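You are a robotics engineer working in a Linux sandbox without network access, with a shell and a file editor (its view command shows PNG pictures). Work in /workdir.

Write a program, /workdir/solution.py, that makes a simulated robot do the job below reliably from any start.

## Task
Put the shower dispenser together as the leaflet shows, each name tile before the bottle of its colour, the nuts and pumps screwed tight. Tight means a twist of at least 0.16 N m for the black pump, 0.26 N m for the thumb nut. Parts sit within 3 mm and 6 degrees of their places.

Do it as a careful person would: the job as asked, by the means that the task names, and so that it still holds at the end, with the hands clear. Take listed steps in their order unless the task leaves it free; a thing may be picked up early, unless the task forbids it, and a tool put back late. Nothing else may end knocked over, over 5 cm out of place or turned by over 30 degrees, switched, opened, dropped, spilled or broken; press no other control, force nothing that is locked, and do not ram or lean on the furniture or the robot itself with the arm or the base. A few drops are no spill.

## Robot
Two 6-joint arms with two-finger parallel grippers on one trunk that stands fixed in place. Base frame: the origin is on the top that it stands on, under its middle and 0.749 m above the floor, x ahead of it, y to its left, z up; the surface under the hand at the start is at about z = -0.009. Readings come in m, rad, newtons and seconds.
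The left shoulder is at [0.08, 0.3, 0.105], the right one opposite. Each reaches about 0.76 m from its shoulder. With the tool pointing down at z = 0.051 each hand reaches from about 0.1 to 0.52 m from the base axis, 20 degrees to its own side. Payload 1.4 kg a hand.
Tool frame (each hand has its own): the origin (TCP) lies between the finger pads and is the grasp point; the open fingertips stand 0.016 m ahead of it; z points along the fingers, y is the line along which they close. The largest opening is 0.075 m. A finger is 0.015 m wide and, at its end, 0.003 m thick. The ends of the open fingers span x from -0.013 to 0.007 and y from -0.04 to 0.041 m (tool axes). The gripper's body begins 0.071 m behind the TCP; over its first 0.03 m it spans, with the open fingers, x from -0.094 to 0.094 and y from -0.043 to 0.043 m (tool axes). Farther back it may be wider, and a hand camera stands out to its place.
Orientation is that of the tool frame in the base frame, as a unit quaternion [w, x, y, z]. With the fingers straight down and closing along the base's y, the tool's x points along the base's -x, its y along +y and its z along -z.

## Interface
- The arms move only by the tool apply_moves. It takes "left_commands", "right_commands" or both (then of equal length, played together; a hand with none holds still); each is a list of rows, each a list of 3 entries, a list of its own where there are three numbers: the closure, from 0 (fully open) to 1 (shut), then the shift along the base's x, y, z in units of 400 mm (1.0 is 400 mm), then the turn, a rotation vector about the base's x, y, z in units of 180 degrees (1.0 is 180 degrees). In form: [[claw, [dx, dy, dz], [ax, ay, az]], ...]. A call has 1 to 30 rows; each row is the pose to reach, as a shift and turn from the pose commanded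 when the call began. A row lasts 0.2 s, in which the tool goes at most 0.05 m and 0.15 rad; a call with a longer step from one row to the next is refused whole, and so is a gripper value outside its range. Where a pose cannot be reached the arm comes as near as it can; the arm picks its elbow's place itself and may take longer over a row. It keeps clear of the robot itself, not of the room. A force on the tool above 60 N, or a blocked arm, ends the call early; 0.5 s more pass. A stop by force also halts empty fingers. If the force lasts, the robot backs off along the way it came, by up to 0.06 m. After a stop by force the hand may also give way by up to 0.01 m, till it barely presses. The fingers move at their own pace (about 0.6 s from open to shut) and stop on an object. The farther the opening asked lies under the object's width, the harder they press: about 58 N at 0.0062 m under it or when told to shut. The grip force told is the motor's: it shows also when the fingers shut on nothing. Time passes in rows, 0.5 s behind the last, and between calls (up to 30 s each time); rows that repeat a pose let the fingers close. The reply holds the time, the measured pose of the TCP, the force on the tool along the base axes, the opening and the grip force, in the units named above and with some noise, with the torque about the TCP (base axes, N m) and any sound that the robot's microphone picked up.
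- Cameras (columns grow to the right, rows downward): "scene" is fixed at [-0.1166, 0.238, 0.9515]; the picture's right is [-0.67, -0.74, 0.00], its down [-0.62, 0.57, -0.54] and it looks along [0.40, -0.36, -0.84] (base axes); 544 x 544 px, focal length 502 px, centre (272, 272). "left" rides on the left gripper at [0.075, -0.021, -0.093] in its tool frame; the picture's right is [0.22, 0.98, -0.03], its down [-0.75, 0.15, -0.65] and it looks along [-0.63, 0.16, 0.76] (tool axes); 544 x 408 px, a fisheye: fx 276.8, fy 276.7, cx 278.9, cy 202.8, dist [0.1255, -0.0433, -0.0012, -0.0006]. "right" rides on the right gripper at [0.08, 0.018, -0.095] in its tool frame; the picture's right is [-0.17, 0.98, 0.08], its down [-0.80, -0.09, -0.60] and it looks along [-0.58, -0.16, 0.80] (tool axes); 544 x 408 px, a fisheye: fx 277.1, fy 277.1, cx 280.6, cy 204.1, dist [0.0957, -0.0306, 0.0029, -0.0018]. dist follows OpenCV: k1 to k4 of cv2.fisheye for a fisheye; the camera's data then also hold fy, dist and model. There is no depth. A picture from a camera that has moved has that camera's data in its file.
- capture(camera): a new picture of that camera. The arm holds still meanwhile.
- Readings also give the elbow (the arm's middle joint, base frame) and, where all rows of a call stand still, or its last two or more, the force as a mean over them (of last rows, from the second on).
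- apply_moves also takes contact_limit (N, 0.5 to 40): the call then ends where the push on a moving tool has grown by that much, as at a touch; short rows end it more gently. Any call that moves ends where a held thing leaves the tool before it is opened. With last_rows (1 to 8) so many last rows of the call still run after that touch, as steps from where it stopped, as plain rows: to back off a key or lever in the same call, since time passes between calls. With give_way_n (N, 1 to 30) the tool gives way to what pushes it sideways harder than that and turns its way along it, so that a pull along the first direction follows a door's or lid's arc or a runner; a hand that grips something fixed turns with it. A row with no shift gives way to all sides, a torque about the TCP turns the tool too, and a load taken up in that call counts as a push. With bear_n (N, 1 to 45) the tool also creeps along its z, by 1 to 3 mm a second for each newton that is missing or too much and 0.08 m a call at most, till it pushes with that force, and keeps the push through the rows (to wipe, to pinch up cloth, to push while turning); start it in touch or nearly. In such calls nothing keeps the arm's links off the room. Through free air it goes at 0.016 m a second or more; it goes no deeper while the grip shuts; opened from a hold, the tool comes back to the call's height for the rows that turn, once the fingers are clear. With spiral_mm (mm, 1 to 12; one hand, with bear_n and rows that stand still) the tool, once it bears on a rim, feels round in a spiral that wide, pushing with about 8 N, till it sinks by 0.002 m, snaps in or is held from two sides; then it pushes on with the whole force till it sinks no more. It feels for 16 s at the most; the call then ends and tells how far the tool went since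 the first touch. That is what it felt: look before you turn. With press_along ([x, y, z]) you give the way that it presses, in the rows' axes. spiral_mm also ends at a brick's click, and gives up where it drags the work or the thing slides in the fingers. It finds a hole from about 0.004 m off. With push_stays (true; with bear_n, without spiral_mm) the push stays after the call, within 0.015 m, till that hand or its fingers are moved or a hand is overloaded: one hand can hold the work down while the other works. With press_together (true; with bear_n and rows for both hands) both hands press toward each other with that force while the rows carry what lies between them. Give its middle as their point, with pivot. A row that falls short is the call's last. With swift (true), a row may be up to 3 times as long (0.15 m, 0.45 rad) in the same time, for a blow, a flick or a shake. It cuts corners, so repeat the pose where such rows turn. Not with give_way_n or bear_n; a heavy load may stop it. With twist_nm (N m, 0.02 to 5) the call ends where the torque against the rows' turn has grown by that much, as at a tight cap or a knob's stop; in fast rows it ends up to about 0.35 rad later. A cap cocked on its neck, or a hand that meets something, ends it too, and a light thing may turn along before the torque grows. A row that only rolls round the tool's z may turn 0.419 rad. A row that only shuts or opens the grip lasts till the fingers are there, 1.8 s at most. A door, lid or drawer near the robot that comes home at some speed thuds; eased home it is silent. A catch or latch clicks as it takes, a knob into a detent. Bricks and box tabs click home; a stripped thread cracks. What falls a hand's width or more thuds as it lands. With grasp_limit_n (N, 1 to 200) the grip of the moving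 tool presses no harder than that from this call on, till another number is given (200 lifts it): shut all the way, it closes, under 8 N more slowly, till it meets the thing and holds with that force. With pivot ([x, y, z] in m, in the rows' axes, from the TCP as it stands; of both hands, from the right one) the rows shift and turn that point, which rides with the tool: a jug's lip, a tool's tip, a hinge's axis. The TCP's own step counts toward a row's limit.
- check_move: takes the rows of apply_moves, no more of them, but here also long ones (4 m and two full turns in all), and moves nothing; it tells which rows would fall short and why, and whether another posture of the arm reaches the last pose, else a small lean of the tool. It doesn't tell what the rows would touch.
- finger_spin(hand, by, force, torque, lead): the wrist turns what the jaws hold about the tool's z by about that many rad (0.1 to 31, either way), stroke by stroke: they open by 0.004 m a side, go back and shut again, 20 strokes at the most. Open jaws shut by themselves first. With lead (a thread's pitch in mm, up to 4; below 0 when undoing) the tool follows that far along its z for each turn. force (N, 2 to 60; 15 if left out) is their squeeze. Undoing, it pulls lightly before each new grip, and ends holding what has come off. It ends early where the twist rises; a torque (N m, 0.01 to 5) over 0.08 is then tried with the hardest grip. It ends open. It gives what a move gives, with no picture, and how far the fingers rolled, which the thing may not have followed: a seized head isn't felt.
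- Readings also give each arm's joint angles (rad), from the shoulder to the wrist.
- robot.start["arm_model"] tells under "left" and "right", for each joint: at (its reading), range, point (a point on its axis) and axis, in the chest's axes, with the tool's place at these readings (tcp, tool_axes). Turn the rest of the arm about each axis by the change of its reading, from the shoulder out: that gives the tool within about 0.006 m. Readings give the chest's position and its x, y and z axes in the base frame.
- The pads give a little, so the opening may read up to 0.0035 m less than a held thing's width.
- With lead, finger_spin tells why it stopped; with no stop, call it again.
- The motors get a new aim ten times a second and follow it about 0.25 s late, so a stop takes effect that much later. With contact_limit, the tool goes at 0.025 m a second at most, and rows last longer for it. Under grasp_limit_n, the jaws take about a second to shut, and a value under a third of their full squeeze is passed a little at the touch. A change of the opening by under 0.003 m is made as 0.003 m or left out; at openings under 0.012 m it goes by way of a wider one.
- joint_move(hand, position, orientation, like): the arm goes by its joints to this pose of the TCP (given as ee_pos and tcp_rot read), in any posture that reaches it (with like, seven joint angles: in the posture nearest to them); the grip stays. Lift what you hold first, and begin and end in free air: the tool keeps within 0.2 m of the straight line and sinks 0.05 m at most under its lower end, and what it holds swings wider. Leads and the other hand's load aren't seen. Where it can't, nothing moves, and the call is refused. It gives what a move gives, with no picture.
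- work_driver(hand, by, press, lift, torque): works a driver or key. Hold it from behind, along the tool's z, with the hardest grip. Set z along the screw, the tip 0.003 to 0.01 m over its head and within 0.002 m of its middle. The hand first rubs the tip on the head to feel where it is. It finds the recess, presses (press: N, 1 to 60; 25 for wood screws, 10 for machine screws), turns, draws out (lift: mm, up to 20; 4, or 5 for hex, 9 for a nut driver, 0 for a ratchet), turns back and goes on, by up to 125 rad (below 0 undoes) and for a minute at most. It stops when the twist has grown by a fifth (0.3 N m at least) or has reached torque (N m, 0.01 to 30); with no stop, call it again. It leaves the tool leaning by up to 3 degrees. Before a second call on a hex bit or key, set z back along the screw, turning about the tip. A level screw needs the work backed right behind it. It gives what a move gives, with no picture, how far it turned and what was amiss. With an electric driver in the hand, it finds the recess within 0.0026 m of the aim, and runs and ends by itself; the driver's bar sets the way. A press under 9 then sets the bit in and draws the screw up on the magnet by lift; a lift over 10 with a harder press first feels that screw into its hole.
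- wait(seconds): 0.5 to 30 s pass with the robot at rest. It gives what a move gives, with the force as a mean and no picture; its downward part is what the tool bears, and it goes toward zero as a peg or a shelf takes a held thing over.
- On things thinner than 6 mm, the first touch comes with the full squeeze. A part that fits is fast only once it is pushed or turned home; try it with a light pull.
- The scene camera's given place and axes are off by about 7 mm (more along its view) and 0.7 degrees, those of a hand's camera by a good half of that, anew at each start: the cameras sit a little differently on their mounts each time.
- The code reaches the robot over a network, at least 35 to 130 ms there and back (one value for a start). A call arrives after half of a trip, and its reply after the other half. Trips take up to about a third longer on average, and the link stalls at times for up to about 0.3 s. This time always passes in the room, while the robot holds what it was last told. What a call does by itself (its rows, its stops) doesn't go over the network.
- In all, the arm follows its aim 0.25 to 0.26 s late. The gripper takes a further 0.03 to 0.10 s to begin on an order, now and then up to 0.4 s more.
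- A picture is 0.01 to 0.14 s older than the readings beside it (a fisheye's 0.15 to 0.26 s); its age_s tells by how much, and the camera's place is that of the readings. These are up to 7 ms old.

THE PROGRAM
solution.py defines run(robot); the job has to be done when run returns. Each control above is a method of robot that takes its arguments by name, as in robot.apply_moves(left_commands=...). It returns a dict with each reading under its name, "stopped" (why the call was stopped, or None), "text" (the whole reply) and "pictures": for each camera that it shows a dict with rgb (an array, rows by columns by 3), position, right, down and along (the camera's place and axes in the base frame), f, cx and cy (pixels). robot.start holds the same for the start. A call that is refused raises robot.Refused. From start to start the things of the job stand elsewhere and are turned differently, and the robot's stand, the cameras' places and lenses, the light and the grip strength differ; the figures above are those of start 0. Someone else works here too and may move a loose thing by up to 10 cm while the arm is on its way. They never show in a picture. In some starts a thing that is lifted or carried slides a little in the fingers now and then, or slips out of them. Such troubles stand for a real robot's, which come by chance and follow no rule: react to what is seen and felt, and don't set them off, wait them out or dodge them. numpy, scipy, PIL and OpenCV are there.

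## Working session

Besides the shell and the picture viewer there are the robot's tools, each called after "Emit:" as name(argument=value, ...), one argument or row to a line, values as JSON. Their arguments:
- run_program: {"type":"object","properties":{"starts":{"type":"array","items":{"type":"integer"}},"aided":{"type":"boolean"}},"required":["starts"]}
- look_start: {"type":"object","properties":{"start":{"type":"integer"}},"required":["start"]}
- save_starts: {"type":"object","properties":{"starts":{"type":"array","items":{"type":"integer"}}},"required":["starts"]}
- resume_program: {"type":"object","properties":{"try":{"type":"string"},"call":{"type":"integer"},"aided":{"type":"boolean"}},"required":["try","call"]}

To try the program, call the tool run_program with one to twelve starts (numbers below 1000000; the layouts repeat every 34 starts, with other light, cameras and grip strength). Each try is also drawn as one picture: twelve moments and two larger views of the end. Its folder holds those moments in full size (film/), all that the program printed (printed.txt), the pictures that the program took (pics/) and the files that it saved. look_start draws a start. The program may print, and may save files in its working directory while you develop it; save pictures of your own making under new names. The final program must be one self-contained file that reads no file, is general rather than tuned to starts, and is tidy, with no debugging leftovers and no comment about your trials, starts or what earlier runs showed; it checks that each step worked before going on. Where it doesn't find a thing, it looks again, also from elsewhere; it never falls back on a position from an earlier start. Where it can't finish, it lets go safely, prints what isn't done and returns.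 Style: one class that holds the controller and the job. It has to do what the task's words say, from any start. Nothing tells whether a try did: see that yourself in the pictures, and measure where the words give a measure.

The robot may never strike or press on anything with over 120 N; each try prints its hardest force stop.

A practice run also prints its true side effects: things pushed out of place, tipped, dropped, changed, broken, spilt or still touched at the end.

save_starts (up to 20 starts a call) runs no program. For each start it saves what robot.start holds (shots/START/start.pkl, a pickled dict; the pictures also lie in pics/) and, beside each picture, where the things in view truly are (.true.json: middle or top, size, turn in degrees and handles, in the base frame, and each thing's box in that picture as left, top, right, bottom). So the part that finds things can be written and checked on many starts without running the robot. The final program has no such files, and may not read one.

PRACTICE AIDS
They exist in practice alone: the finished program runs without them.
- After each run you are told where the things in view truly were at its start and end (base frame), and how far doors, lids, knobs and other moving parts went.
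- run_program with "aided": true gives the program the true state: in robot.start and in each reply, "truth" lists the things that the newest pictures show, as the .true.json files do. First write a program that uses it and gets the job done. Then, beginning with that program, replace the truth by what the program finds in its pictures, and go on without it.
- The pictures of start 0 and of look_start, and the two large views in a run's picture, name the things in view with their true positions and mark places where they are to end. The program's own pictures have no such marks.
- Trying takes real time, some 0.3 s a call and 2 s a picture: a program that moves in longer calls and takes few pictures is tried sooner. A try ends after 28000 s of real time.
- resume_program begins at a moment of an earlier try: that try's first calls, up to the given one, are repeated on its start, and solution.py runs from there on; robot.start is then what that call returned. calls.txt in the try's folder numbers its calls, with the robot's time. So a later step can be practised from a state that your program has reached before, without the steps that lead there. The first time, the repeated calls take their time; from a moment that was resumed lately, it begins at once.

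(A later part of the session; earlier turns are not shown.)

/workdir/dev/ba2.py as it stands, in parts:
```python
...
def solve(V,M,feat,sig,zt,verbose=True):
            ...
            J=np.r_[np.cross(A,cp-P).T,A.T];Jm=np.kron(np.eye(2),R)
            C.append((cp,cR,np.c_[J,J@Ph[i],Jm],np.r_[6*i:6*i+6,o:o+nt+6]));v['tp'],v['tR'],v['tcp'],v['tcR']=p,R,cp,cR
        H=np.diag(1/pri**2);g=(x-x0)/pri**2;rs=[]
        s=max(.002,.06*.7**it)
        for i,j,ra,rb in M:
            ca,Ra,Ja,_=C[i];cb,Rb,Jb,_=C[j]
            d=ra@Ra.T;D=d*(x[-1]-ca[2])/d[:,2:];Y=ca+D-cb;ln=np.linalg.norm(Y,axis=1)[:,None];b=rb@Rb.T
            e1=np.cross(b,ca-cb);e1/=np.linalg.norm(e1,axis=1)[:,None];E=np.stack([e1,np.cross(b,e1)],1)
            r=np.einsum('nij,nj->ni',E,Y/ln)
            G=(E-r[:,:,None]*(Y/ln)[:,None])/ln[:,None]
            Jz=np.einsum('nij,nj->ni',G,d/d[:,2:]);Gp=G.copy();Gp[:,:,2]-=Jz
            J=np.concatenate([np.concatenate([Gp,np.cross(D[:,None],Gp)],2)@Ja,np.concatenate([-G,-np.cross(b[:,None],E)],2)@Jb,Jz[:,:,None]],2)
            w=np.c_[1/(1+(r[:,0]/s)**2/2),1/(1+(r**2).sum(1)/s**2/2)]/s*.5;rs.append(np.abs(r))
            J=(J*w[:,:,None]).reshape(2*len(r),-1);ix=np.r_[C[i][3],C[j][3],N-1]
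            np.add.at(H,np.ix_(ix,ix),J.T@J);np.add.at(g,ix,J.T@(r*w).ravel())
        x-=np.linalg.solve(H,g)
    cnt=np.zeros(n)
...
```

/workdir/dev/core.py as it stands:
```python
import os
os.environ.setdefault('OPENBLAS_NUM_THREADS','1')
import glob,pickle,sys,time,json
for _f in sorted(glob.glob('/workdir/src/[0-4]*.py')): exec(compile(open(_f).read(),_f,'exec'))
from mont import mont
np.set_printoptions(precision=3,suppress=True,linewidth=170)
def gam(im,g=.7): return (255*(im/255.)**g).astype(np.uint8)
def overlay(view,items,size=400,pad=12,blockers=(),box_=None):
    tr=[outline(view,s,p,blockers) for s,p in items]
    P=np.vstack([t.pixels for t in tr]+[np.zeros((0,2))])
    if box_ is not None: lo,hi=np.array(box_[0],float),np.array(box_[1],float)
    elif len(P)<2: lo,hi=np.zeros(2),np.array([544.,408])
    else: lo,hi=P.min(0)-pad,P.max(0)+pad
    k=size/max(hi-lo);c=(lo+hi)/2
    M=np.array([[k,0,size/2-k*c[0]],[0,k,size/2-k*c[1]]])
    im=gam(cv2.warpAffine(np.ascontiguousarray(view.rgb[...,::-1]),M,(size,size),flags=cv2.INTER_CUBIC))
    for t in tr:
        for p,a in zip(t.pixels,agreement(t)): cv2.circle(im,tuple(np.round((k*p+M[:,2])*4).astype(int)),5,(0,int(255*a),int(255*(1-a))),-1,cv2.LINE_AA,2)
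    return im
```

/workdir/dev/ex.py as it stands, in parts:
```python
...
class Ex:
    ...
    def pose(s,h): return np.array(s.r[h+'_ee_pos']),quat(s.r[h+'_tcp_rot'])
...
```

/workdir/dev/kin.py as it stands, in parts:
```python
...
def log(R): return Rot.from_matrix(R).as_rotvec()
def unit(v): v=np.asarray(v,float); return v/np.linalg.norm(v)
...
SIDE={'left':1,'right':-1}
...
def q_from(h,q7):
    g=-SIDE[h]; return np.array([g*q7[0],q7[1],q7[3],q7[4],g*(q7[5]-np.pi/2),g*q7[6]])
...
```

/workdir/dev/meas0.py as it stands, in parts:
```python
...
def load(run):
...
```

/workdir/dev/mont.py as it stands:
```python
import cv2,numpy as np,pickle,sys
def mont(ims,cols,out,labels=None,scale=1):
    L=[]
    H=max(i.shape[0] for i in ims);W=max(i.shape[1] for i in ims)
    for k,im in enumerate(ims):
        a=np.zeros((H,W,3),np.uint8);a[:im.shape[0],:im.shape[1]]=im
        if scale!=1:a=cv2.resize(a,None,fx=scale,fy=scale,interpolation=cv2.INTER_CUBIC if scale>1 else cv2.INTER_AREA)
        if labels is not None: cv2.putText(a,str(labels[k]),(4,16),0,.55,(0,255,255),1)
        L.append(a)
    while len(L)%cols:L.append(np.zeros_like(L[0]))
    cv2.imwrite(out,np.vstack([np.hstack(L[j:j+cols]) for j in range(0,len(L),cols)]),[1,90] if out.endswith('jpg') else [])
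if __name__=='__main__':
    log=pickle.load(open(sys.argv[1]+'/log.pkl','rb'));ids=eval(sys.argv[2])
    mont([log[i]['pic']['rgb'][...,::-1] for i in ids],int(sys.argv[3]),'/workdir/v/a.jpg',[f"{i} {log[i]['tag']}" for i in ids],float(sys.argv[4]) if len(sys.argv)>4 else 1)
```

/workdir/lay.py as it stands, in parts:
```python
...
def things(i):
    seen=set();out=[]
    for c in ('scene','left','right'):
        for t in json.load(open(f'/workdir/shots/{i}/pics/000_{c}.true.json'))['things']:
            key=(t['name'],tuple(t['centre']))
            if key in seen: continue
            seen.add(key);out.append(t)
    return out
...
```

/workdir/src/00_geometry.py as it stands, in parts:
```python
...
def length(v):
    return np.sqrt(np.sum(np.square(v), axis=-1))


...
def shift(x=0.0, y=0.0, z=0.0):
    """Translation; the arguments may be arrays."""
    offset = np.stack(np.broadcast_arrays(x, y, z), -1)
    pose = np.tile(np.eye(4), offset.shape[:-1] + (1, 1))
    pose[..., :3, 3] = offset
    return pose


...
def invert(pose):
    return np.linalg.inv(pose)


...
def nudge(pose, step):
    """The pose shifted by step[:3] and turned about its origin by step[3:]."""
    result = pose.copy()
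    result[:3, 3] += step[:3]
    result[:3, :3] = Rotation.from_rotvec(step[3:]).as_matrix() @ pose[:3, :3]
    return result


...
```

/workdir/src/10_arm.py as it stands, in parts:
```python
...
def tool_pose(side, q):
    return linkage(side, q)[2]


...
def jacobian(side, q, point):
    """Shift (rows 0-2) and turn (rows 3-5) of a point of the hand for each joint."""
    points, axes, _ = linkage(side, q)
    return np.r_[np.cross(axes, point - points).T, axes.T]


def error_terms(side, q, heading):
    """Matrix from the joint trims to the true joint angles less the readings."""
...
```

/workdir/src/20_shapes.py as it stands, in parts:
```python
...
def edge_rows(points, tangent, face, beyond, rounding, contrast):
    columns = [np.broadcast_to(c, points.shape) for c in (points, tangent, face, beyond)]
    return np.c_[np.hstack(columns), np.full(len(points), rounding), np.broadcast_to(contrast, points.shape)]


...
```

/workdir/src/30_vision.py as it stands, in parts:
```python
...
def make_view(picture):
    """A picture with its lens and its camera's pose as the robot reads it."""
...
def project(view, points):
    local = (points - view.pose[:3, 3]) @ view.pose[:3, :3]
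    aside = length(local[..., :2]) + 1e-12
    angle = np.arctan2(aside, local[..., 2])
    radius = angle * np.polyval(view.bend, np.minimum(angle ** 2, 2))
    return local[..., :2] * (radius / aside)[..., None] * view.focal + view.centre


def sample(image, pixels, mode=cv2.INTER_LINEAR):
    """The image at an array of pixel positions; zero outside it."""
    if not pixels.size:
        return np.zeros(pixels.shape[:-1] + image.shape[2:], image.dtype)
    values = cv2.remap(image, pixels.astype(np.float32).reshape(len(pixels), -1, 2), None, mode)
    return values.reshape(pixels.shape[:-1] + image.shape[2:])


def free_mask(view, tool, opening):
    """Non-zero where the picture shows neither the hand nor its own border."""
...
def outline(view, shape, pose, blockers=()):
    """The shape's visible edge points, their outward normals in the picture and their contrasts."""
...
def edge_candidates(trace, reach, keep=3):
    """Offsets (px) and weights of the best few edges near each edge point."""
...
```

View /workdir/v/a.jpg

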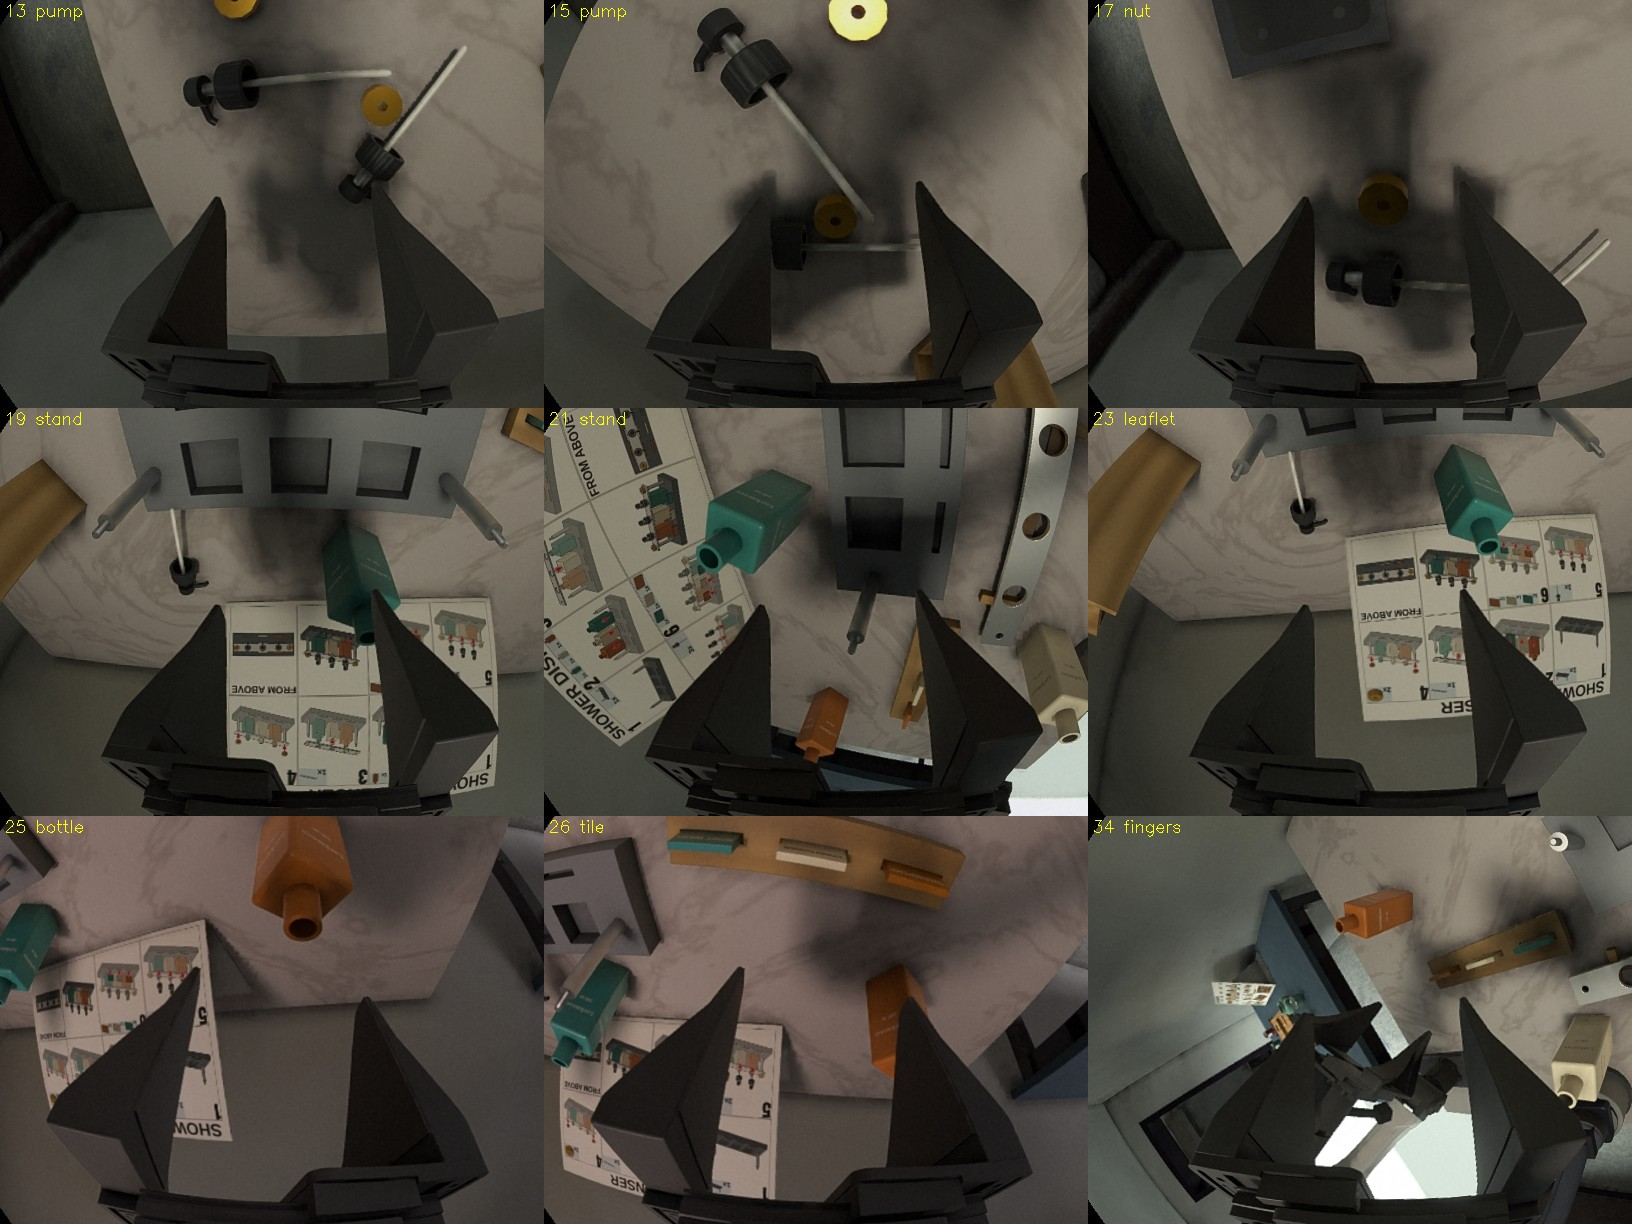

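```bash
cd /workdir && cat > src/35_calibration.py <<'EOF'
# ---------------------------------------------------------------- calibration

CELL = 0.002
MAP_X, MAP_Y = np.arange(-0.2, 0.8, CELL), np.arange(-0.92, 0.92, CELL)


def map_pixels(view, height):
    """Where each cell of the table map, raised to the given height, lies in the picture."""
    x, y = np.meshgrid(MAP_X[::4] + 1.5 * CELL, MAP_Y[::4] + 1.5 * CELL, indexing="ij")
    points = np.stack([x, y, np.full_like(x, height)], -1)
    ray = view.pose[:3, 3] - points
    layers = np.dstack([project(view, points), length(ray) / ray[..., 2]]).astype(np.float32)
    layers = cv2.resize(layers, (len(MAP_Y), len(MAP_X)))
    pixels = np.ascontiguousarray(layers[..., :2])
    return pixels, sample(view.free, pixels, cv2.INTER_NEAREST) * (layers[..., 2] < 2.2)


def camera_pose(side, q, mount, trim):
    return tool_pose(side, q) @ nudge(mount, trim[13:])


def table_pattern(view, height):
    """The faint pattern of the table as seen from above, and where a whole patch of it shows."""
    pixels, seen = map_pixels(view, height)
    grey = sample(np.log(cv2.cvtColor(view.rgb, cv2.COLOR_RGB2GRAY).astype(np.float32) + 8), pixels)
    detail = cv2.GaussianBlur(grey, (0, 0), 0.7) - cv2.GaussianBlur(grey, (0, 0), 3)
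    usable = cv2.erode(seen * (np.abs(detail) < 0.11), np.ones((27, 27), np.uint8))
    return np.clip(128 + 1000 * detail, 0, 255).astype(np.uint8), usable[::12, ::12].copy()


def patch_offset(patch, window):
    """How far from the window's middle the patch fits, or None if that isn't clear."""
    scores = cv2.matchTemplate(window, patch, cv2.TM_CCOEFF_NORMED)
    _, best, _, (column, row) = cv2.minMaxLoc(scores)
    near = scores[row - 1:row + 2, column - 1:column + 2]
    if best < 0.7 or near.shape != (3, 3):
        return None
    mixed = (near[0, 2] + near[2, 0] - near[0, 0] - near[2, 2]) / 4
    sharpness = np.array([[3 * best - near[:, 1].sum(), mixed], [mixed, 3 * best - near[1].sum()]])
    if np.linalg.eigvalsh(sharpness)[0] < 0.04:
        return None
    fine = np.linalg.solve(sharpness, [near[2, 1] - near[0, 1], near[1, 2] - near[1, 0]]) / 2
    return fine + [row, column] - len(scores) // 2


def match_table(views, height, reach):
    """Rows of two view numbers and the rays by which both see one spot of the table."""
    patterns, usable = zip(*(table_pattern(view, height) for view in views))
    usable = np.array(usable)
    eyes = np.array([view.pose[:3, 3] for view in views])
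    matches = []
    for i, j in np.argwhere(usable[:, 4:-4, 4:-4].sum(0) > 1) + 4:
        spot = np.array([MAP_X[12 * i], MAP_Y[12 * j], height])
        first, *others = sorted(np.flatnonzero(usable[:, i, j]), key=lambda n: length(eyes[n] - spot))
        patch, window = (np.s_[12 * i - r:12 * i + r + 1, 12 * j - r:12 * j + r + 1] for r in (12, 12 + reach))
        for other in others:
            offset = patch_offset(patterns[first][patch], patterns[other][window])
            if offset is not None:
                matches.append(np.r_[first, other, unit(spot - eyes[first]) @ views[first].pose[:3, :3],
                                     unit(spot + np.r_[CELL * offset, 0] - eyes[other]) @ views[other].pose[:3, :3]])
    return np.array(matches).reshape(-1, 8)


def match_equations(poses, height, matches, tolerance):
    """Normal equations of the matches for a step of each camera and of the table's height."""
    first, second = matches[:, :2].T.astype(int)
    ray, seen = (np.einsum("nij,nj->ni", poses[n, :3, :3], r)
                 for n, r in ((first, matches[:, 2:5]), (second, matches[:, 5:])))
    ray /= ray[:, 2:]
    lever = ray * (height - poses[first, 2, 3:])
    baseline = poses[first, :3, 3] - poses[second, :3, 3]
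    aside = unit(np.cross(seen, baseline))
    axes = np.stack([aside, np.cross(seen, aside)], 1)
    expected = unit(baseline + lever)[:, None]
    miss = dot(axes, expected)
    by_spot = (axes - miss[..., None] * expected) / length(baseline + lever)[:, None, None]
    by_height = dot(by_spot, ray[:, None])[..., None]
    by_eye = by_spot - by_height * Z
    rows = np.concatenate([by_eye, np.cross(lever[:, None], by_eye), -by_spot, np.cross(axes, seen[:, None]),
                           by_height, miss[..., None]], -1)
    rows *= (1 / tolerance / (2 + np.cumsum(miss ** 2, 1) / tolerance ** 2))[..., None]
    size = 6 * len(poses) + 2
    index = np.c_[6 * first[:, None] + np.arange(6), 6 * second[:, None] + np.arange(6),
                  np.tile([size - 2, size - 1], (len(first), 1))]
    normal = np.bincount((index[:, :, None] * size + index[:, None]).ravel(),
                         (rows.swapaxes(1, 2) @ rows).ravel(), size ** 2).reshape(size, size)
    return normal[:-1, :-1], normal[:-1, -1]


def calibrate(views):
    """Trims of both arms and the table's height that make all views agree; sets the views' poses."""
    count, size = 6 * len(views), len(TRIM_MEAN)
    mean = np.r_[np.zeros(count), TRIM_MEAN, TRIM_MEAN, -0.005]
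    spread = np.r_[np.full(count, 0.13 * DEG), TRIM_SPREAD, TRIM_SPREAD, 0.006]
    trims = {1: np.s_[count:count + size], -1: np.s_[count + size:-1]}
    state = mean.copy()
    for reach, tolerances in ((32, np.geomspace(0.06, 0.003, 12)), (10, np.geomspace(0.01, 0.002, 5)),
                              (3, np.geomspace(0.003, 0.001, 6))):
        matches = match_table(views, state[-1], reach)
        for tolerance in tolerances:
            effect = np.zeros((count + 1, len(state)))
            effect[-1, -1] = 1
            for n, view in enumerate(views):
                own, trim = np.s_[6 * n:6 * n + 6], state[trims[view.side]]
                q = view.reading + view.terms @ trim[:13] + state[own]
                view.pose = camera_pose(view.side, q, view.mount, trim)
                effect[own, own] = jacobian(view.side, q, view.pose[:3, 3])
                effect[own, trims[view.side]] = np.c_[effect[own, own] @ view.terms,
                                                      np.kron(np.eye(2), tool_pose(view.side, q)[:3, :3])]
            normal, slope = match_equations(np.array([view.pose for view in views]), state[-1], matches, tolerance)
            state -= np.linalg.solve(effect.T @ normal @ effect + np.diag(spread ** -2),
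                                     effect.T @ slope + (state - mean) / spread ** 2)
    return {side: state[part] for side, part in trims.items()}, state[-1], len(matches)
EOF
cat > dev/t_cal.py <<'EOF'
from core import *
import kin
cv2.setNumThreads(1)
for run,zt in(('16',-.0082),('33',-.00655),('3',-.006)):
    L=[l for l in pickle.load(open(f'../runs/005_start{run}/log.pkl','rb')) if l['tag']=='cal']
    if run=='16':
        print(L[0]['r']); print(np.array([kin.q_from('right',l['r']['right_joint angles']) for l in L if l['cam']=='right']).round(1).tolist())
    for sub in(1,2):
        V=[];last={}
        for l in L:
            h=l['cam'];v=make_view(l['pic']);v.side=kin.SIDE[h];v.reading=kin.q_from(h,l['r'][h+'_joint angles'])
            tool=tool_pose(v.side,v.reading);v.mount=invert(tool)@v.pose;v.free=free_mask(v,tool,.075)
            v.terms=error_terms(v.side,v.reading,np.tanh((v.reading[0]-last.get(h,0))/.01));last[h]=v.reading[0]
            V.append(v)
        V=[v for s in(1,-1) for v in [w for w in V if w.side==s][::sub]]
        t=time.time();tr,z,n=calibrate(V);print(run,len(V),n,'z',round(z,4),zt,time.time()-t)
        for s in tr: print('  ',(tr[s][:13]/DEG).round(2),(tr[s][13:16]*1000).round(1),(tr[s][16:]/DEG).round(2))
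EOF
cd dev && python t_cal.py
```

```text
{'stopped': None, 'text': 'clock: 9.2\nleft_ee_pos: [0.1342, 0.5707, 0.3272]\nleft_tcp_rot: [0.315, -0.562, 0.726, 0.241]\nleft_contact_force: [2.5, 0.2, 1.9]\nleft_mean force: [1.01, 1.07, 2.83]\nleft_ft_torque: [-0.1, 0.0, 0.1]\nleft_gripper_width: 0.0752\nleft_finger_force: 0.1\nleft_joint angles: [-1.3, -0.284, 0.0, 1.379, 1.232, 1.578, 0.012]\nleft_elbow: [0.0459, 0.248, 0.3581]\nright_ee_pos: [0.3917, -0.2298, 0.2964]\nright_tcp_rot: [0.227, -0.641, 0.708, -0.189]\nright_contact_force: [3.7, 1.7, 4.0]\nright_mean force: [3.45, 1.35, 3.9]\nright_ft_torque: [0.02, 0.11, -0.03]\nright_gripper_width: 0.0752\nright_finger_force: 0.1\nright_joint angles: [0.428, -0.038, 0.0, 1.304, 1.311, 1.784, -1.105]\nright_elbow: [0.069, -0.296, 0.369]\nchest position: [0.0, -0.0, 0.1049]\nchest axes: [[1.0, 0.0, 0.0], [0.0, 1.0, 0.0], [0.0, 0.0, 1.0]]', 'clock': 9.2, 'left_ee_pos': [0.1342, 0.5707, 0.3272], 'left_tcp_rot': [0.315, -0.562, 0.726, 0.241], 'left_contact_force': [2.5, 0.2, 1.9], 'left_mean force': [1.01, 1.07, 2.83], 'left_ft_torque': [-0.1, 0.0, 0.1], 'left_gripper_width': 0.0752, 'left_finger_force': 0.1, 'left_joint angles': [-1.3, -0.284, 0.0, 1.379, 1.232, 1.578, 0.012], 'left_elbow': [0.0459, 0.248, 0.3581], 'right_ee_pos': [0.3917, -0.2298, 0.2964], 'right_tcp_rot': [0.227, -0.641, 0.708, -0.189], 'right_contact_force': [3.7, 1.7, 4.0], 'right_mean force': [3.45, 1.35, 3.9], 'right_ft_torque': [0.02, 0.11, -0.03], 'right_gripper_width': 0.0752, 'right_finger_force': 0.1, 'right_joint angles': [0.428, -0.038, 0.0, 1.304, 1.311, 1.784, -1.105], 'right_elbow': [0.069, -0.296, 0.369], 'chest position': [0.0, -0.0, 0.1049], 'chest axes': [[1.0, 0.0, 0.0], [0.0, 1.0, 0.0], [0.0, 0.0, 1.0]]}
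[[0.4, -0.0, 1.3, 1.3, 0.2, -1.1], [0.7, 0.1, 1.3, 1.2, 0.7, -1.2], [0.4, 0.1, 1.2, 1.4, 0.9, -1.1], [0.1, 0.4, 0.9, 1.4, 0.6, -1.2], [-0.2, 0.4, 0.9, 1.4, 0.5, -1.5], [0.0, 0.3, 1.0, 1.2, 0.6, -1.5], [-0.1, 0.0, 1.1, 1.3, 0.7, -1.9], [-0.3, 0.0, 1.1, 1.2, 0.0, -1.9], [0.1, -0.2, 1.4, 1.2, 0.3, -1.8], [-0.1, -0.5, 1.6, 1.2, 0.3, -1.9], [0.3, -0.5, 1.7, 1.3, 0.1, -1.9], [-0.3, -0.5, 1.8, 1.4, 0.6, -1.7], [0.1, -0.1, 1.7, 0.8, 0.4, -1.7], [0.2, -0.1, 1.6, 0.8, -0.1, -2.0], [0.7, 0.2, 1.3, 1.1, 1.1, -2.0], [0.7, -0.4, 2.0, 1.0, 1.1, -1.9], [0.3, -0.4, 1.6, 1.4, -0.1, 1.5], [0.2, -0.1, 1.6, 1.1, 0.0, 1.8], [-0.2, -0.2, 1.6, 0.9, -0.0, 1.9], [-0.4, -0.5, 1.8, 1.1, -0.1, 1.5], [0.1, -0.5, 1.9, 1.1, -0.7, 1.4], [-0.0, -0.3, 2.0, 1.2, -1.1, 1.5], [0.5, -0.3, 1.8, 1.2, -1.1, 1.8], [0.4, -0.3, 1.8, 0.8, -0.9, 1.9], [0.3, -0.1, 1.7, 1.3, -1.0, 2.0], [0.6, -0.0, 1.6, 1.4, -1.1, 1.8], [0.4, 0.1, 1.3, 1.4, -1.2, 1.7], [0.4, 0.2, 1.4, 1.4, -1.1, 1.7], [0.2, 0.1, 1.5, 1.4, -1.0, 1.6], [0.4, 0.1, 1.5, 1.4, -0.7, 1.5], [0.4, -0.0, 1.3, 1.5, -0.2, 2.0], [0.2, -0.0, 1.0, 1.5, -0.3, 1.6], [0.5, 0.2, 0.9, 1.4, -0.1, 1.6], [0.5, 0.6, 0.7, 1.5, -0.2, 1.6], [0.5, 0.5, 1.1, 1.0, -0.7, 1.6], [0.7, 0.4, 1.3, 1.0, -0.9, 1.9], [0.0, 0.1, 1.6, 1.0, -0.9, 1.3], [-0.1, 0.1, 1.3, 1.0, -0.7, 1.4], [-0.5, 0.2, 1.5, 1.4, -0.9, 1.7], [0.4, 0.3, 1.0, 1.4, -0.4, 0.8]]
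16 80 8315 z -0.0091 -0.0082 15.02522611618042
   [ 0.74  0.23 -0.27  0.83  0.62  4.48  0.03  0.02  0.19  0.09  0.13 -0.02  0.06] [ 5.4  0.8 -7. ] [-0.18 -0.35  0.01]
   [ 0.42  0.09 -1.03 -0.15 -0.01  1.86  0.04  0.03  0.24  0.22  0.14  0.05  0.26] [ 2.7  1.1 -4.8] [ 0.32  0.29 -0.01]
16 40 3896 z -0.0089 -0.0082 6.654161691665649
   [ 0.73  0.23 -0.3   0.84  0.63  4.42  0.02  0.03  0.18  0.13  0.11  0.    0.13] [ 5.1  0.8 -7.5] [-0.15 -0.22  0.01]
   [ 0.44  0.09 -1.07 -0.08  0.    1.86  0.04  0.03  0.23  0.23  0.13  0.05  0.19] [ 2.5  1.  -4.6] [ 0.31  0.24 -0.01]
33 80 7160 z -0.0034 -0.00655 12.41114592552185
   [ 0.26 -0.56 -0.08  0.99  1.04 -2.14  0.03  0.03  0.16  0.15  0.14  0.02  0.11] [-10.6   2.3   2.2] [-0.33 -0.14 -0.05]
   [ 0.05 -0.8   0.34  0.68  0.02  2.87  0.04  0.04  0.17  0.2   0.13  0.06  0.26] [ 3.   0.6 -1.7] [-0.14 -0.14  0.01]
33 40 3291 z -0.004 -0.00655 5.650395631790161
   [ 0.26 -0.49 -0.17  1.01  1.08 -2.17  0.03  0.03  0.15  0.17  0.12  0.02  0.18] [-10.7   2.2   2.1] [-0.32 -0.03 -0.05]
   [-0.01 -0.73  0.33  0.69  0.03  2.79  0.03  0.03  0.17  0.19  0.1   0.06  0.27] [ 3.   0.5 -1.7] [-0.11 -0.1   0.01]
3 80 6446 z -0.0052 -0.006 13.048285007476807
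   [-0.12 -0.44 -0.06  0.3  -0.3  -2.88  0.03  0.03  0.17  0.17  0.13  0.01  0.07] [ 9.2 -1.4 -8.3] [-0.25 -0.03 -0.  ]
   [ 0.59 -0.22 -0.45  0.9   2.21  0.34  0.04  0.03  0.23  0.21  0.15  0.06  0.22] [ 2.5 -3.2  0.7] [0.02 0.01 0.08]
3 40 2872 z -0.005 -0.006 5.718953371047974
   [-0.09 -0.39 -0.13  0.33 -0.26 -2.9   0.03  0.03  0.15  0.17  0.11  0.01  0.14] [ 9.  -1.4 -8.7] [-0.21  0.1  -0.  ]
   [ 0.64 -0.15 -0.48  0.85  2.25  0.34  0.04  0.03  0.22  0.19  0.14  0.06  0.19] [ 2.5 -3.3  0.4] [0.01 0.02 0.08]
```

```bash
cd /workdir/dev && cat > t_fing.py <<'EOF'
from core import *
import kin
cv2.setNumThreads(1)
out=[]
for run,zt in(('16',-.0082),('33',-.00655),('3',-.006)):
    L=[l for l in pickle.load(open(f'../runs/005_start{run}/log.pkl','rb')) if l['tag']=='cal']
    V=[];last={}
    for l in L:
        h=l['cam'];v=make_view(l['pic']);v.side=kin.SIDE[h];v.reading=kin.q_from(h,l['r'][h+'_joint angles'])
        tool=tool_pose(v.side,v.reading);v.mount=invert(tool)@v.pose;v.free=free_mask(v,tool,.075);v.w=l['r'][h+'_gripper_width']
        v.d=tool[:3,3]-l['r'][h+'_ee_pos']
        v.terms=error_terms(v.side,v.reading,np.tanh((v.reading[0]-last.get(h,0))/.01));last[h]=v.reading[0]
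        V.append(v)
    tr,z,n=calibrate(V)
    for s in tr:
        W=[v for v in V if v.side==s];v=W[0]
        print(np.mean([w.w for w in W]),np.mean([w.d for w in W],0)*1e3,np.std([w.d for w in W],0)*1e3,np.std([gap(v.mount,w.mount) for w in W],0)*1e3, v.mount[:3,3]*1e3,(v.mount[:3,3]+tr[s][13:16])*1e3)
        m=nudge(v.mount,np.mean([gap(v.mount,w.mount) for w in W],0))
        v.rgb=np.mean([w.rgb for w in W],0).astype(np.uint8);v.pose=nudge(m,tr[s][13:]);v.free[:]=1;out.append(v)
pickle.dump(out,open('fing.pkl','wb'))
ims=[]
for v in out:
    im=gam(cv2.resize(v.rgb[130:400,100:480,::-1],None,fx=2,fy=2,interpolation=cv2.INTER_CUBIC),.55).copy()
    for sg in(1,-1):
        P=np.array([(.004,sg*.0375,z) for z in np.arange(.016,-.06,-.01)]+[(-.013,sg*.0375,.016),(-.055,sg*.0375,-.038),(-.034,sg*.0375,-.011)])
        for p in project(v,P): cv2.circle(im,tuple(((p-[100,130]+.25)*2).round().astype(int)),1,(0,0,255),-1)
    ims.append(im)
mont(ims,2,'../v/a.jpg')
EOF
python t_fing.py
```

```text
0.0752 [-0.02  -0.035 -0.027] [0.181 0.216 0.275] [0.217 0.186 0.271 1.027 1.084 0.915] [ 77.128 -14.065 -92.524] [ 82.539 -13.234 -99.515]
0.0752 [-0.071 -0.06   0.017] [0.212 0.236 0.297] [0.238 0.251 0.216 0.898 0.99  0.909] [ 82.823  16.988 -95.05 ] [ 85.51   18.046 -99.844]
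0.0751 [-0.089  0.013 -0.031] [0.202 0.259 0.251] [0.21  0.213 0.275 1.166 1.    1.089] [ 81.672 -16.914 -91.404] [ 71.088 -14.611 -89.209]
0.0751 [-0.033 -0.018  0.002] [0.232 0.236 0.23 ] [0.231 0.222 0.206 1.277 0.777 1.184] [ 83.947  22.09  -94.836] [ 86.934  22.643 -96.514]
0.0749 [-0.036  0.024 -0.001] [0.226 0.231 0.295] [0.235 0.263 0.273 1.02  0.858 1.152] [ 78.49  -19.391 -94.652] [  87.716  -20.807 -102.935]
0.0749 [-0.052 -0.075 -0.062] [0.211 0.209 0.319] [0.232 0.217 0.291 0.913 0.981 0.995] [ 80.371  13.32  -95.717] [ 82.866  10.122 -95.012]
```

View /workdir/v/a.jpg

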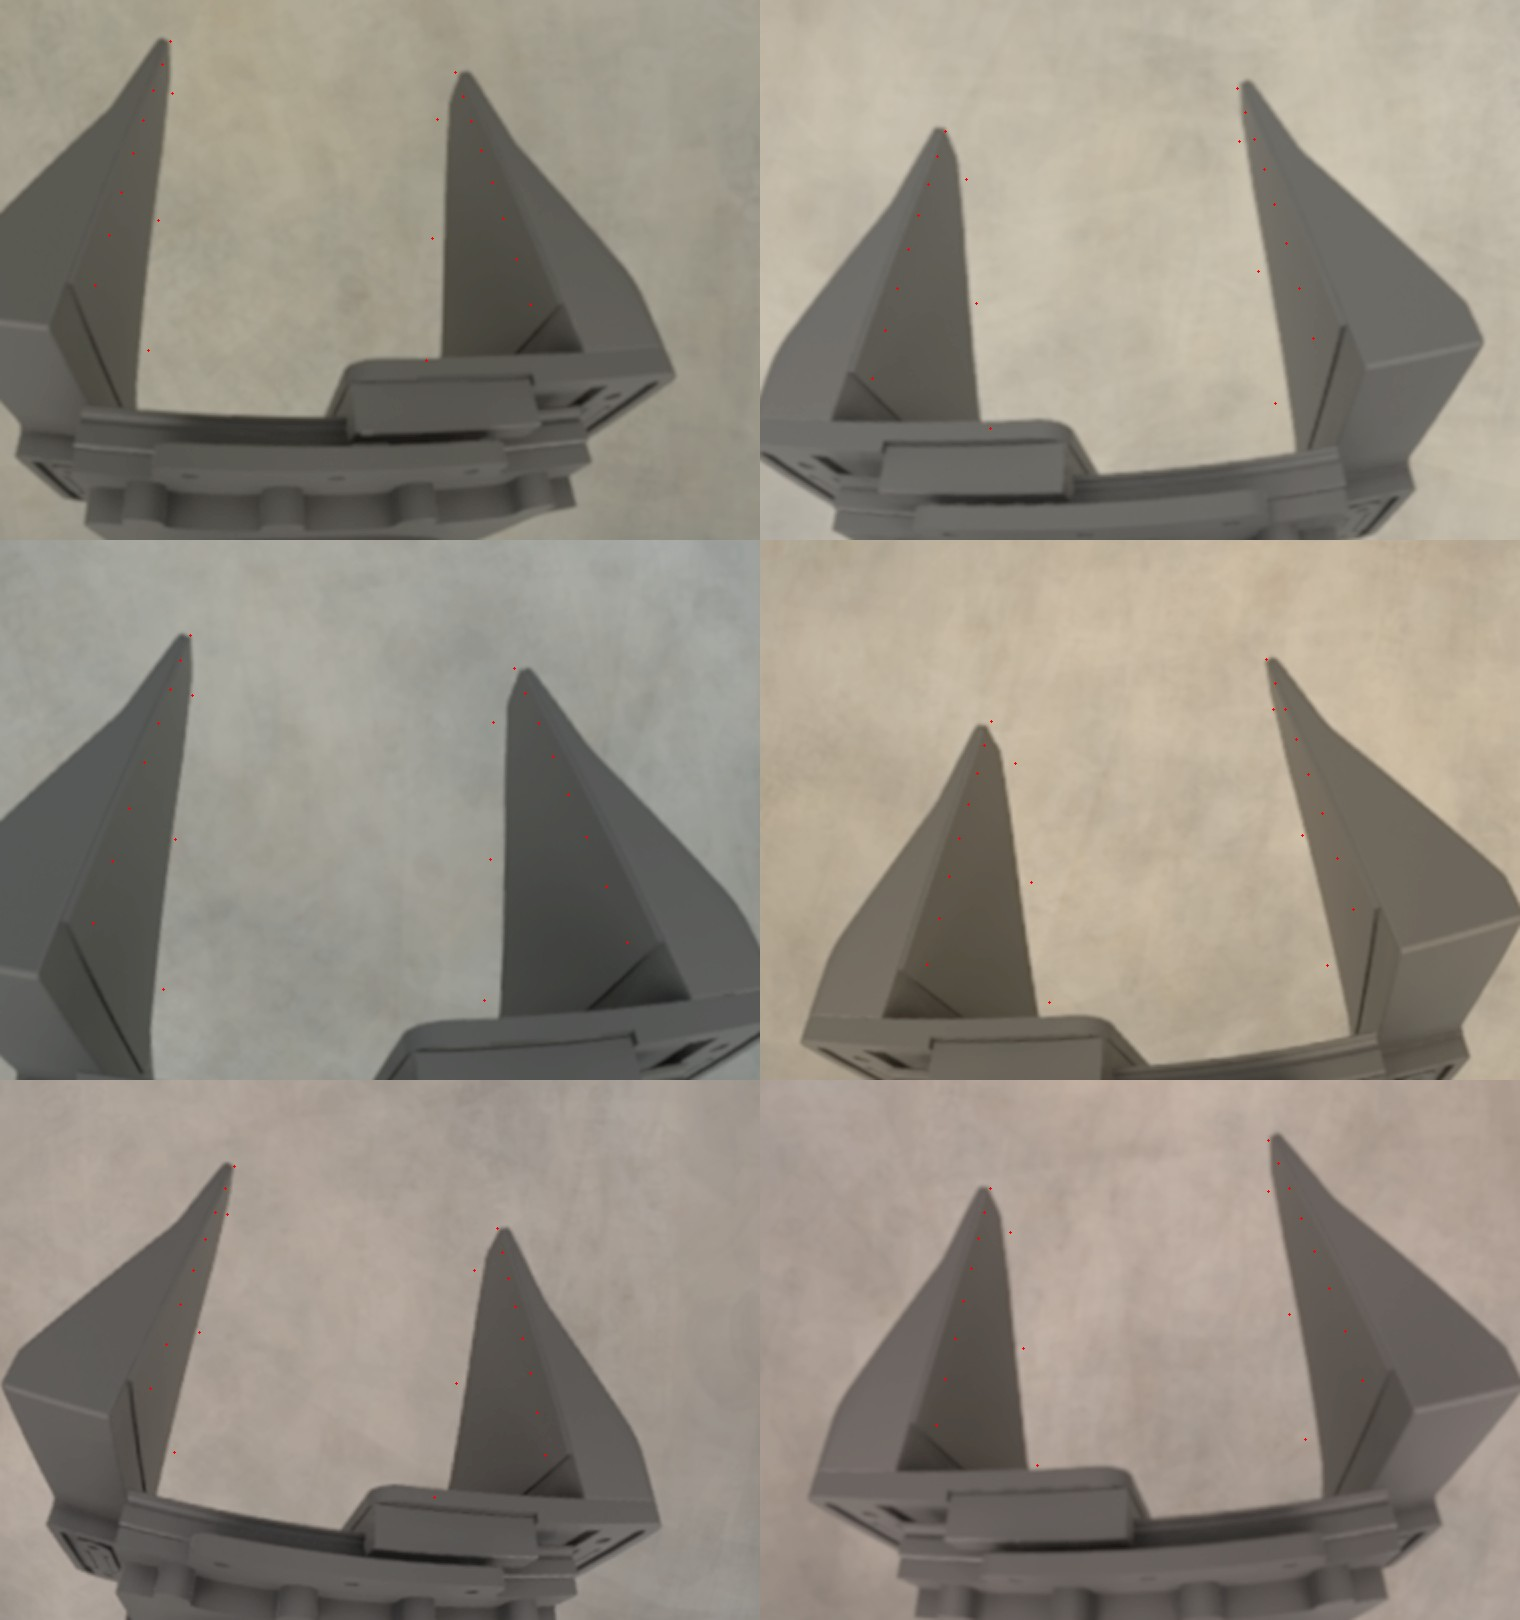

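```bash
cd /workdir/dev && cat > t_fing2.py <<'EOF'
from core import *
from scipy.optimize import least_squares
V=pickle.load(open('fing.pkl','rb'))
Zs=[-.03,.015,.015,-.012,-.05]
def shape(p,w=.075):
    E=[]
    for sg in(1,-1):
        C=[np.array([p[2*i],sg*(w/2+p[2*i+1]),z]) for i,z in enumerate(Zs)]
        for i in(0,2,3):
            a,b=(C[i],C[i+1])[::-sg]
            n=12;P=a+(np.arange(n)[:,None]+.5)/n*(b-a)
            E.append(edge_rows(P,unit(b-a),0*Z,0*Z,0,DARK))
    return Record(solids=np.zeros((0,7)),edges=np.vstack(E))
p=np.array([-.048,.003,-.013,.003,.004,.003,.004,.007,.004,.02]);D=np.zeros((6,3));p0=p.copy()
for r in(8,4,2,2):
    obs=[]
    for v,d in zip(V,D):
        t=outline(v,shape(p),shift(*d));pl,w=edge_candidates(t,r);obs.append((t.index,t.pixels+pl[:,:1]*t.normals,t.normals,w[:,0]))
    def f(x):
        S=shape(x[:10]);D=x[10:].reshape(6,3)
        return np.concatenate([dot(project(v,S.edges[i,:3]+d)-P,N)*w for v,d,(i,P,N,w) in zip(V,D,obs)]+[D.ravel()/.003,(x[:10]-p0)/.02])
    s=least_squares(f,np.r_[p,D.ravel()],loss='soft_l1',f_scale=.4,x_scale=.001);p=s.x[:10];D=s.x[10:].reshape(6,3)
    print(p*1e3,s.fun.std(),np.mean([o[3].mean() for o in obs]))
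print(D*1e3)
mont([overlay(v,[(shape(p),shift(*d))],500) for v,d in zip(V,D)][:3],3,'../v/a.jpg')
EOF
python t_fing2.py
```

```text
[-46.691   2.237  -6.414  -0.033   5.346   3.155   5.397   7.952   5.37   23.614] 0.18798130338532923 0.9044784735083193
[-46.846   2.225  -6.22   -0.057   5.267   3.163   5.401   7.939   5.404  23.824] 0.23782987379463416 0.9955506403663966
[-46.893   2.229  -6.163  -0.055   5.257   3.168   5.381   7.956   5.406  23.824] 0.23826967938213078 0.9955096442536707
[-46.927   2.238  -6.218  -0.043   5.248   3.175   5.363   7.975   5.409  23.823] 0.23816071218343116 0.9955115421613878
[[ 0.422  0.757 -0.6  ]
 [ 0.279  0.555  0.79 ]
 [-0.423  0.98  -0.157]
 [-0.344 -0.732 -0.784]
 [-0.085  0.634  0.348]
 [ 0.394  0.285  0.166]]
```

View /workdir/v/a.jpg

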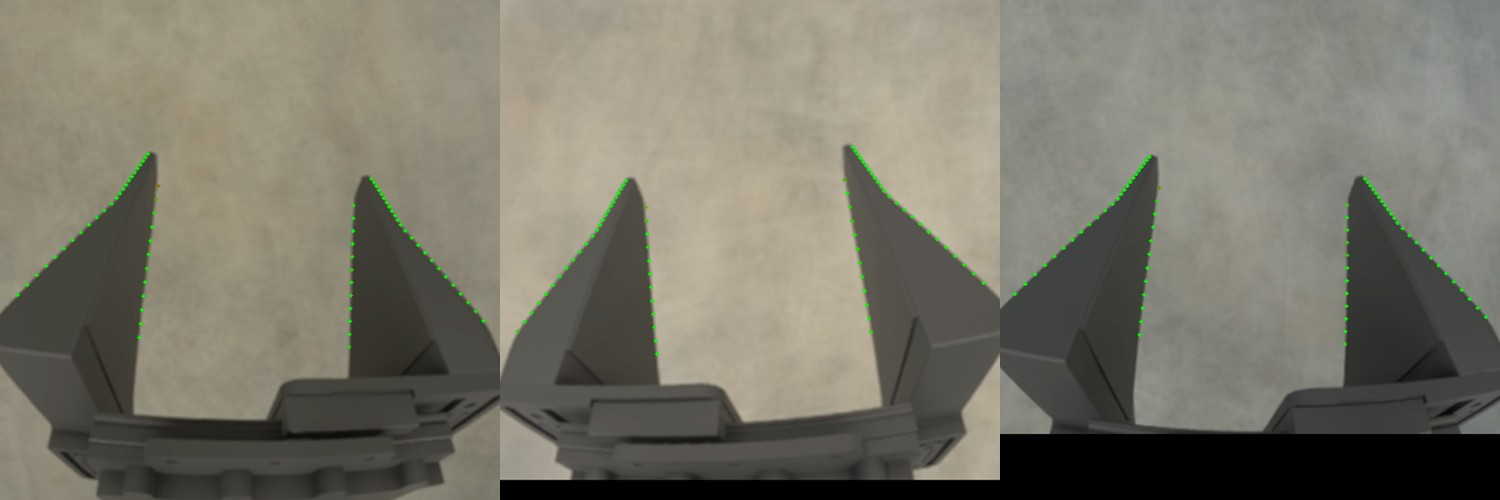

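```bash
cd /workdir
python - <<'EOF'
import lay,pickle,numpy as np
for a,b in((0,34),(1,35),(2,36)):
    A={(t['name'],tuple(t['centre']),t['yaw'],tuple(t['size'])) for t in lay.things(a)};B={(t['name'],tuple(t['centre']),t['yaw'],tuple(t['size'])) for t in lay.things(b)}
    print(len(A&B),sorted(A-B)[:3],sorted(B-A)[:3])
for i in [i if i!=7 else 41 for i in range(34)]:
    T=lay.things(i);s=[t for t in T if 'stand' in t['name']][0];k=s['size'][0]/.3;a=np.radians(s['yaw']);R=np.array([[np.cos(a),np.sin(a)],[-np.sin(a),np.cos(a)]])
    o=f"{i} s={k:.3f} z={s['foot_top_z'][0]}"
    for t in T:
        if t['name'] in('pump holder','leaflet'): o+=f" | {t['name'][:4]} {(R@(np.array(t['centre'][:2])-s['centre'][:2])).round(2)} {(np.array(t['size'])/(k if t['name'][0]=='p' else 1)).round(3)} y{t['yaw']-s['yaw']:.0f} t{t['tilt']} h{(t['foot_top_z'][1]-t['foot_top_z'][0])/k:.3f}"
    print(o)
p=pickle.load(open('shots/0/start.pkl','rb'))['pictures']['left'];print({k:v for k,v in p.items() if k!='rgb'})
EOF
```

```text
14 [('black pump', (0.198, -0.595, 0.004), -37.0, (0.033, 0.049, 0.141)), ('black pump', (0.455, -0.367, 0.01), 59.0, (0.033, 0.049, 0.141))] [('black pump', (0.194, -0.597, 0.012), -68.0, (0.033, 0.049, 0.141)), ('black pump', (0.452, -0.381, 0.013), 41.0, (0.033, 0.049, 0.141))]
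14 [('black pump', (0.187, -0.368, 0.018), -75.0, (0.031, 0.046, 0.133)), ('black pump', (0.34, -0.464, 0.013), -91.0, (0.031, 0.046, 0.133))] [('black pump', (0.181, -0.349, 0.003), 91.0, (0.031, 0.046, 0.133)), ('black pump', (0.34, -0.446, 0.005), 81.0, (0.031, 0.046, 0.133))]
12 [('black pump', (0.111, -0.522, 0.011), -118.0, (0.03, 0.044, 0.126)), ('black pump', (0.305, -0.363, 0.012), -22.0, (0.03, 0.044, 0.126)), ('black pump', (0.394, -0.494, 0.01), -14.0, (0.03, 0.044, 0.126))] [('black pump', (0.111, -0.521, 0.011), -118.0, (0.03, 0.044, 0.126)), ('black pump', (0.307, -0.367, 0.018), -55.0, (0.03, 0.044, 0.126)), ('black pump', (0.392, -0.494, 0.01), -13.0, (0.03, 0.044, 0.126))]
0 s=1.080 z=-0.009 | pump [0.33 0.04] [0.21 0.08 0.1 ] y31 t90 h0.209
1 s=1.013 z=-0.009 | pump [0.29 0.04] [0.21 0.08 0.1 ] y39 t0 h0.100 | leaf [-0.01  0.34] [0.397 0.182 0.25 ] y5 t0 h0.247
2 s=0.960 z=-0.002 | leaf [-0.02  0.28] [0.451 0.207 0.285] y-9 t0 h0.297
3 s=1.050 z=-0.006 | pump [0.31 0.02] [0.21 0.08 0.1 ] y-1 t0 h0.100 | leaf [0.06 0.3 ] [0.409 0.188 0.259] y-4 t0 h0.246
4 s=1.003 z=-0.007 | pump [0.33 0.09] [0.209 0.08  0.1  ] y-18 t0 h0.100
5 s=1.017 z=-0.009 | pump [ 0.31 -0.03] [0.21 0.08 0.1 ] y-11 t0 h0.099
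6 s=1.007 z=-0.004 | pump [0.32 0.03] [0.21  0.079 0.1  ] y204 t90 h0.210 | leaf [-0.01  0.32] [0.452 0.207 0.286] y2 t0 h0.283
41 s=0.987 z=-0.001 | pump [0.29 0.08] [0.21 0.08 0.1 ] y35 t0 h0.100
8 s=1.013 z=-0.003 | pump [0.34 0.07] [0.21 0.08 0.1 ] y184 t90 h0.210
9 s=0.977 z=-0.009 | pump [0.31 0.16] [0.21 0.08 0.1 ] y-7 t0 h0.099
10 s=1.083 z=-0.001 | leaf [-0.02  0.29] [0.436 0.2   0.275] y-3 t0 h0.254 | pump [ 0.31 -0.04] [0.21 0.08 0.1 ] y15 t0 h0.100
11 s=0.993 z=-0.004 | leaf [-0.01  0.27] [0.448 0.205 0.283] y-1 t0 h0.284 | pump [ 0.29 -0.05] [0.209 0.08  0.1  ] y-11 t0 h0.100
12 s=0.987 z=0.0 | pump [ 0.3  -0.06] [0.21 0.08 0.1 ] y-26 t0 h0.100 | leaf [0.05 0.27] [0.423 0.194 0.267] y10 t0 h0.271
13 s=1.007 z=-0.008 | pump [0.36 0.06] [0.21 0.08 0.1 ] y199 t90 h0.211
14 s=0.950 z=-0.007 | pump [0.3  0.08] [0.211 0.08  0.1  ] y208 t90 h0.211 | leaf [0.05 0.32] [0.421 0.193 0.266] y0 t0 h0.280
15 s=1.083 z=-0.009 | pump [ 0.31 -0.02] [0.21 0.08 0.1 ] y3 t90 h0.210 | leaf [-0.04  0.25] [0.405 0.186 0.256] y11 t0 h0.236
16 s=0.943 z=-0.008 | pump [ 0.28 -0.05] [0.21 0.08 0.1 ] y-11 t0 h0.100 | leaf [0.09 0.29] [0.427 0.196 0.27 ] y-13 t0 h0.286
17 s=0.963 z=-0.004 | leaf [0.03 0.3 ] [0.445 0.204 0.281] y1 t0 h0.292 | pump [0.3  0.03] [0.211 0.08  0.1  ] y0 t0 h0.101
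18 s=1.027 z=-0.003 | leaf [0.04 0.21] [0.44  0.202 0.278] y2 t0 h0.270 | pump [ 0.34 -0.  ] [0.21 0.08 0.1 ] y23 t0 h0.099
19 s=1.080 z=-0.007 | leaf [0.06 0.28] [0.405 0.186 0.256] y-4 t0 h0.236 | pump [0.32 0.03] [0.21 0.08 0.1 ] y18 t0 h0.100
20 s=0.993 z=-0.007 | pump [0.3  0.05] [0.209 0.08  0.1  ] y-1 t0 h0.100 | leaf [-0.08  0.29] [0.453 0.208 0.286] y15 t0 h0.288
21 s=0.943 z=-0.001 | pump [0.35 0.04] [0.21  0.081 0.1  ] y-20 t0 h0.100 | leaf [-0.06  0.3 ] [0.435 0.2   0.275] y-4 t0 h0.290
22 s=0.923 z=-0.001 | pump [0.35 0.06] [0.21 0.08 0.1 ] y202 t90 h0.210
23 s=0.987 z=-0.003 | pump [0.37 0.05] [0.21 0.08 0.1 ] y12 t0 h0.099
24 s=1.047 z=0.0 | pump [0.32 0.05] [0.21 0.08 0.1 ] y-9 t90 h0.210 | leaf [0.01 0.31] [0.427 0.196 0.27 ] y-2 t0 h0.258
25 s=1.043 z=-0.003 | leaf [-0.08  0.23] [0.396 0.182 0.25 ] y-9 t0 h0.241 | pump [0.32 0.13] [0.21 0.08 0.1 ] y-43 t0 h0.101
26 s=0.943 z=-0.003 | leaf [-0.02  0.32] [0.422 0.194 0.267] y-4 t0 h0.283 | pump [0.31 0.01] [0.21  0.081 0.1  ] y-33 t90 h0.211
27 s=1.033 z=-0.008 | pump [0.34 0.05] [0.21 0.08 0.1 ] y10 t0 h0.101
28 s=0.957 z=-0.007 | pump [0.3  0.17] [0.21 0.08 0.1 ] y5 t0 h0.100
29 s=1.060 z=-0.008 | pump [0.3  0.08] [0.209 0.08  0.1  ] y25 t0 h0.100 | leaf [0.12 0.32] [0.447 0.205 0.282] y-2 t0 h0.266
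30 s=1.007 z=-0.007 | pump [0.34 0.11] [0.211 0.08  0.1  ] y-4 t0 h0.100
31 s=1.073 z=-0.007 | pump [0.3  0.03] [0.21 0.08 0.1 ] y5 t0 h0.100 | leaf [-0.04  0.23] [0.408 0.187 0.258] y-4 t0 h0.239
32 s=1.033 z=-0.008 | pump [0.31 0.04] [0.21 0.08 0.1 ] y7 t0 h0.100 | leaf [-0.08  0.34] [0.388 0.178 0.245] y9 t0 h0.238
33 s=1.027 z=-0.007 | pump [0.34 0.02] [0.21 0.08 0.1 ] y18 t0 h0.100 | leaf [-0.01  0.3 ] [0.445 0.204 0.281] y0 t0 h0.274
{'position': array([0.324 , 0.2729, 0.2088]), 'right': array([-0.2265,  0.9739,  0.0147]), 'down': array([0.747 , 0.164 , 0.6442]), 'along': array([ 0.625 ,  0.1569, -0.7647]), 'f': 276.8, 'cx': 278.9, 'cy': 202.8, 'fy': 276.7, 'dist': array([ 0.1255, -0.0433, -0.0012, -0.0006]), 'model': 'fisheye', 'age_s': 0.226}
```

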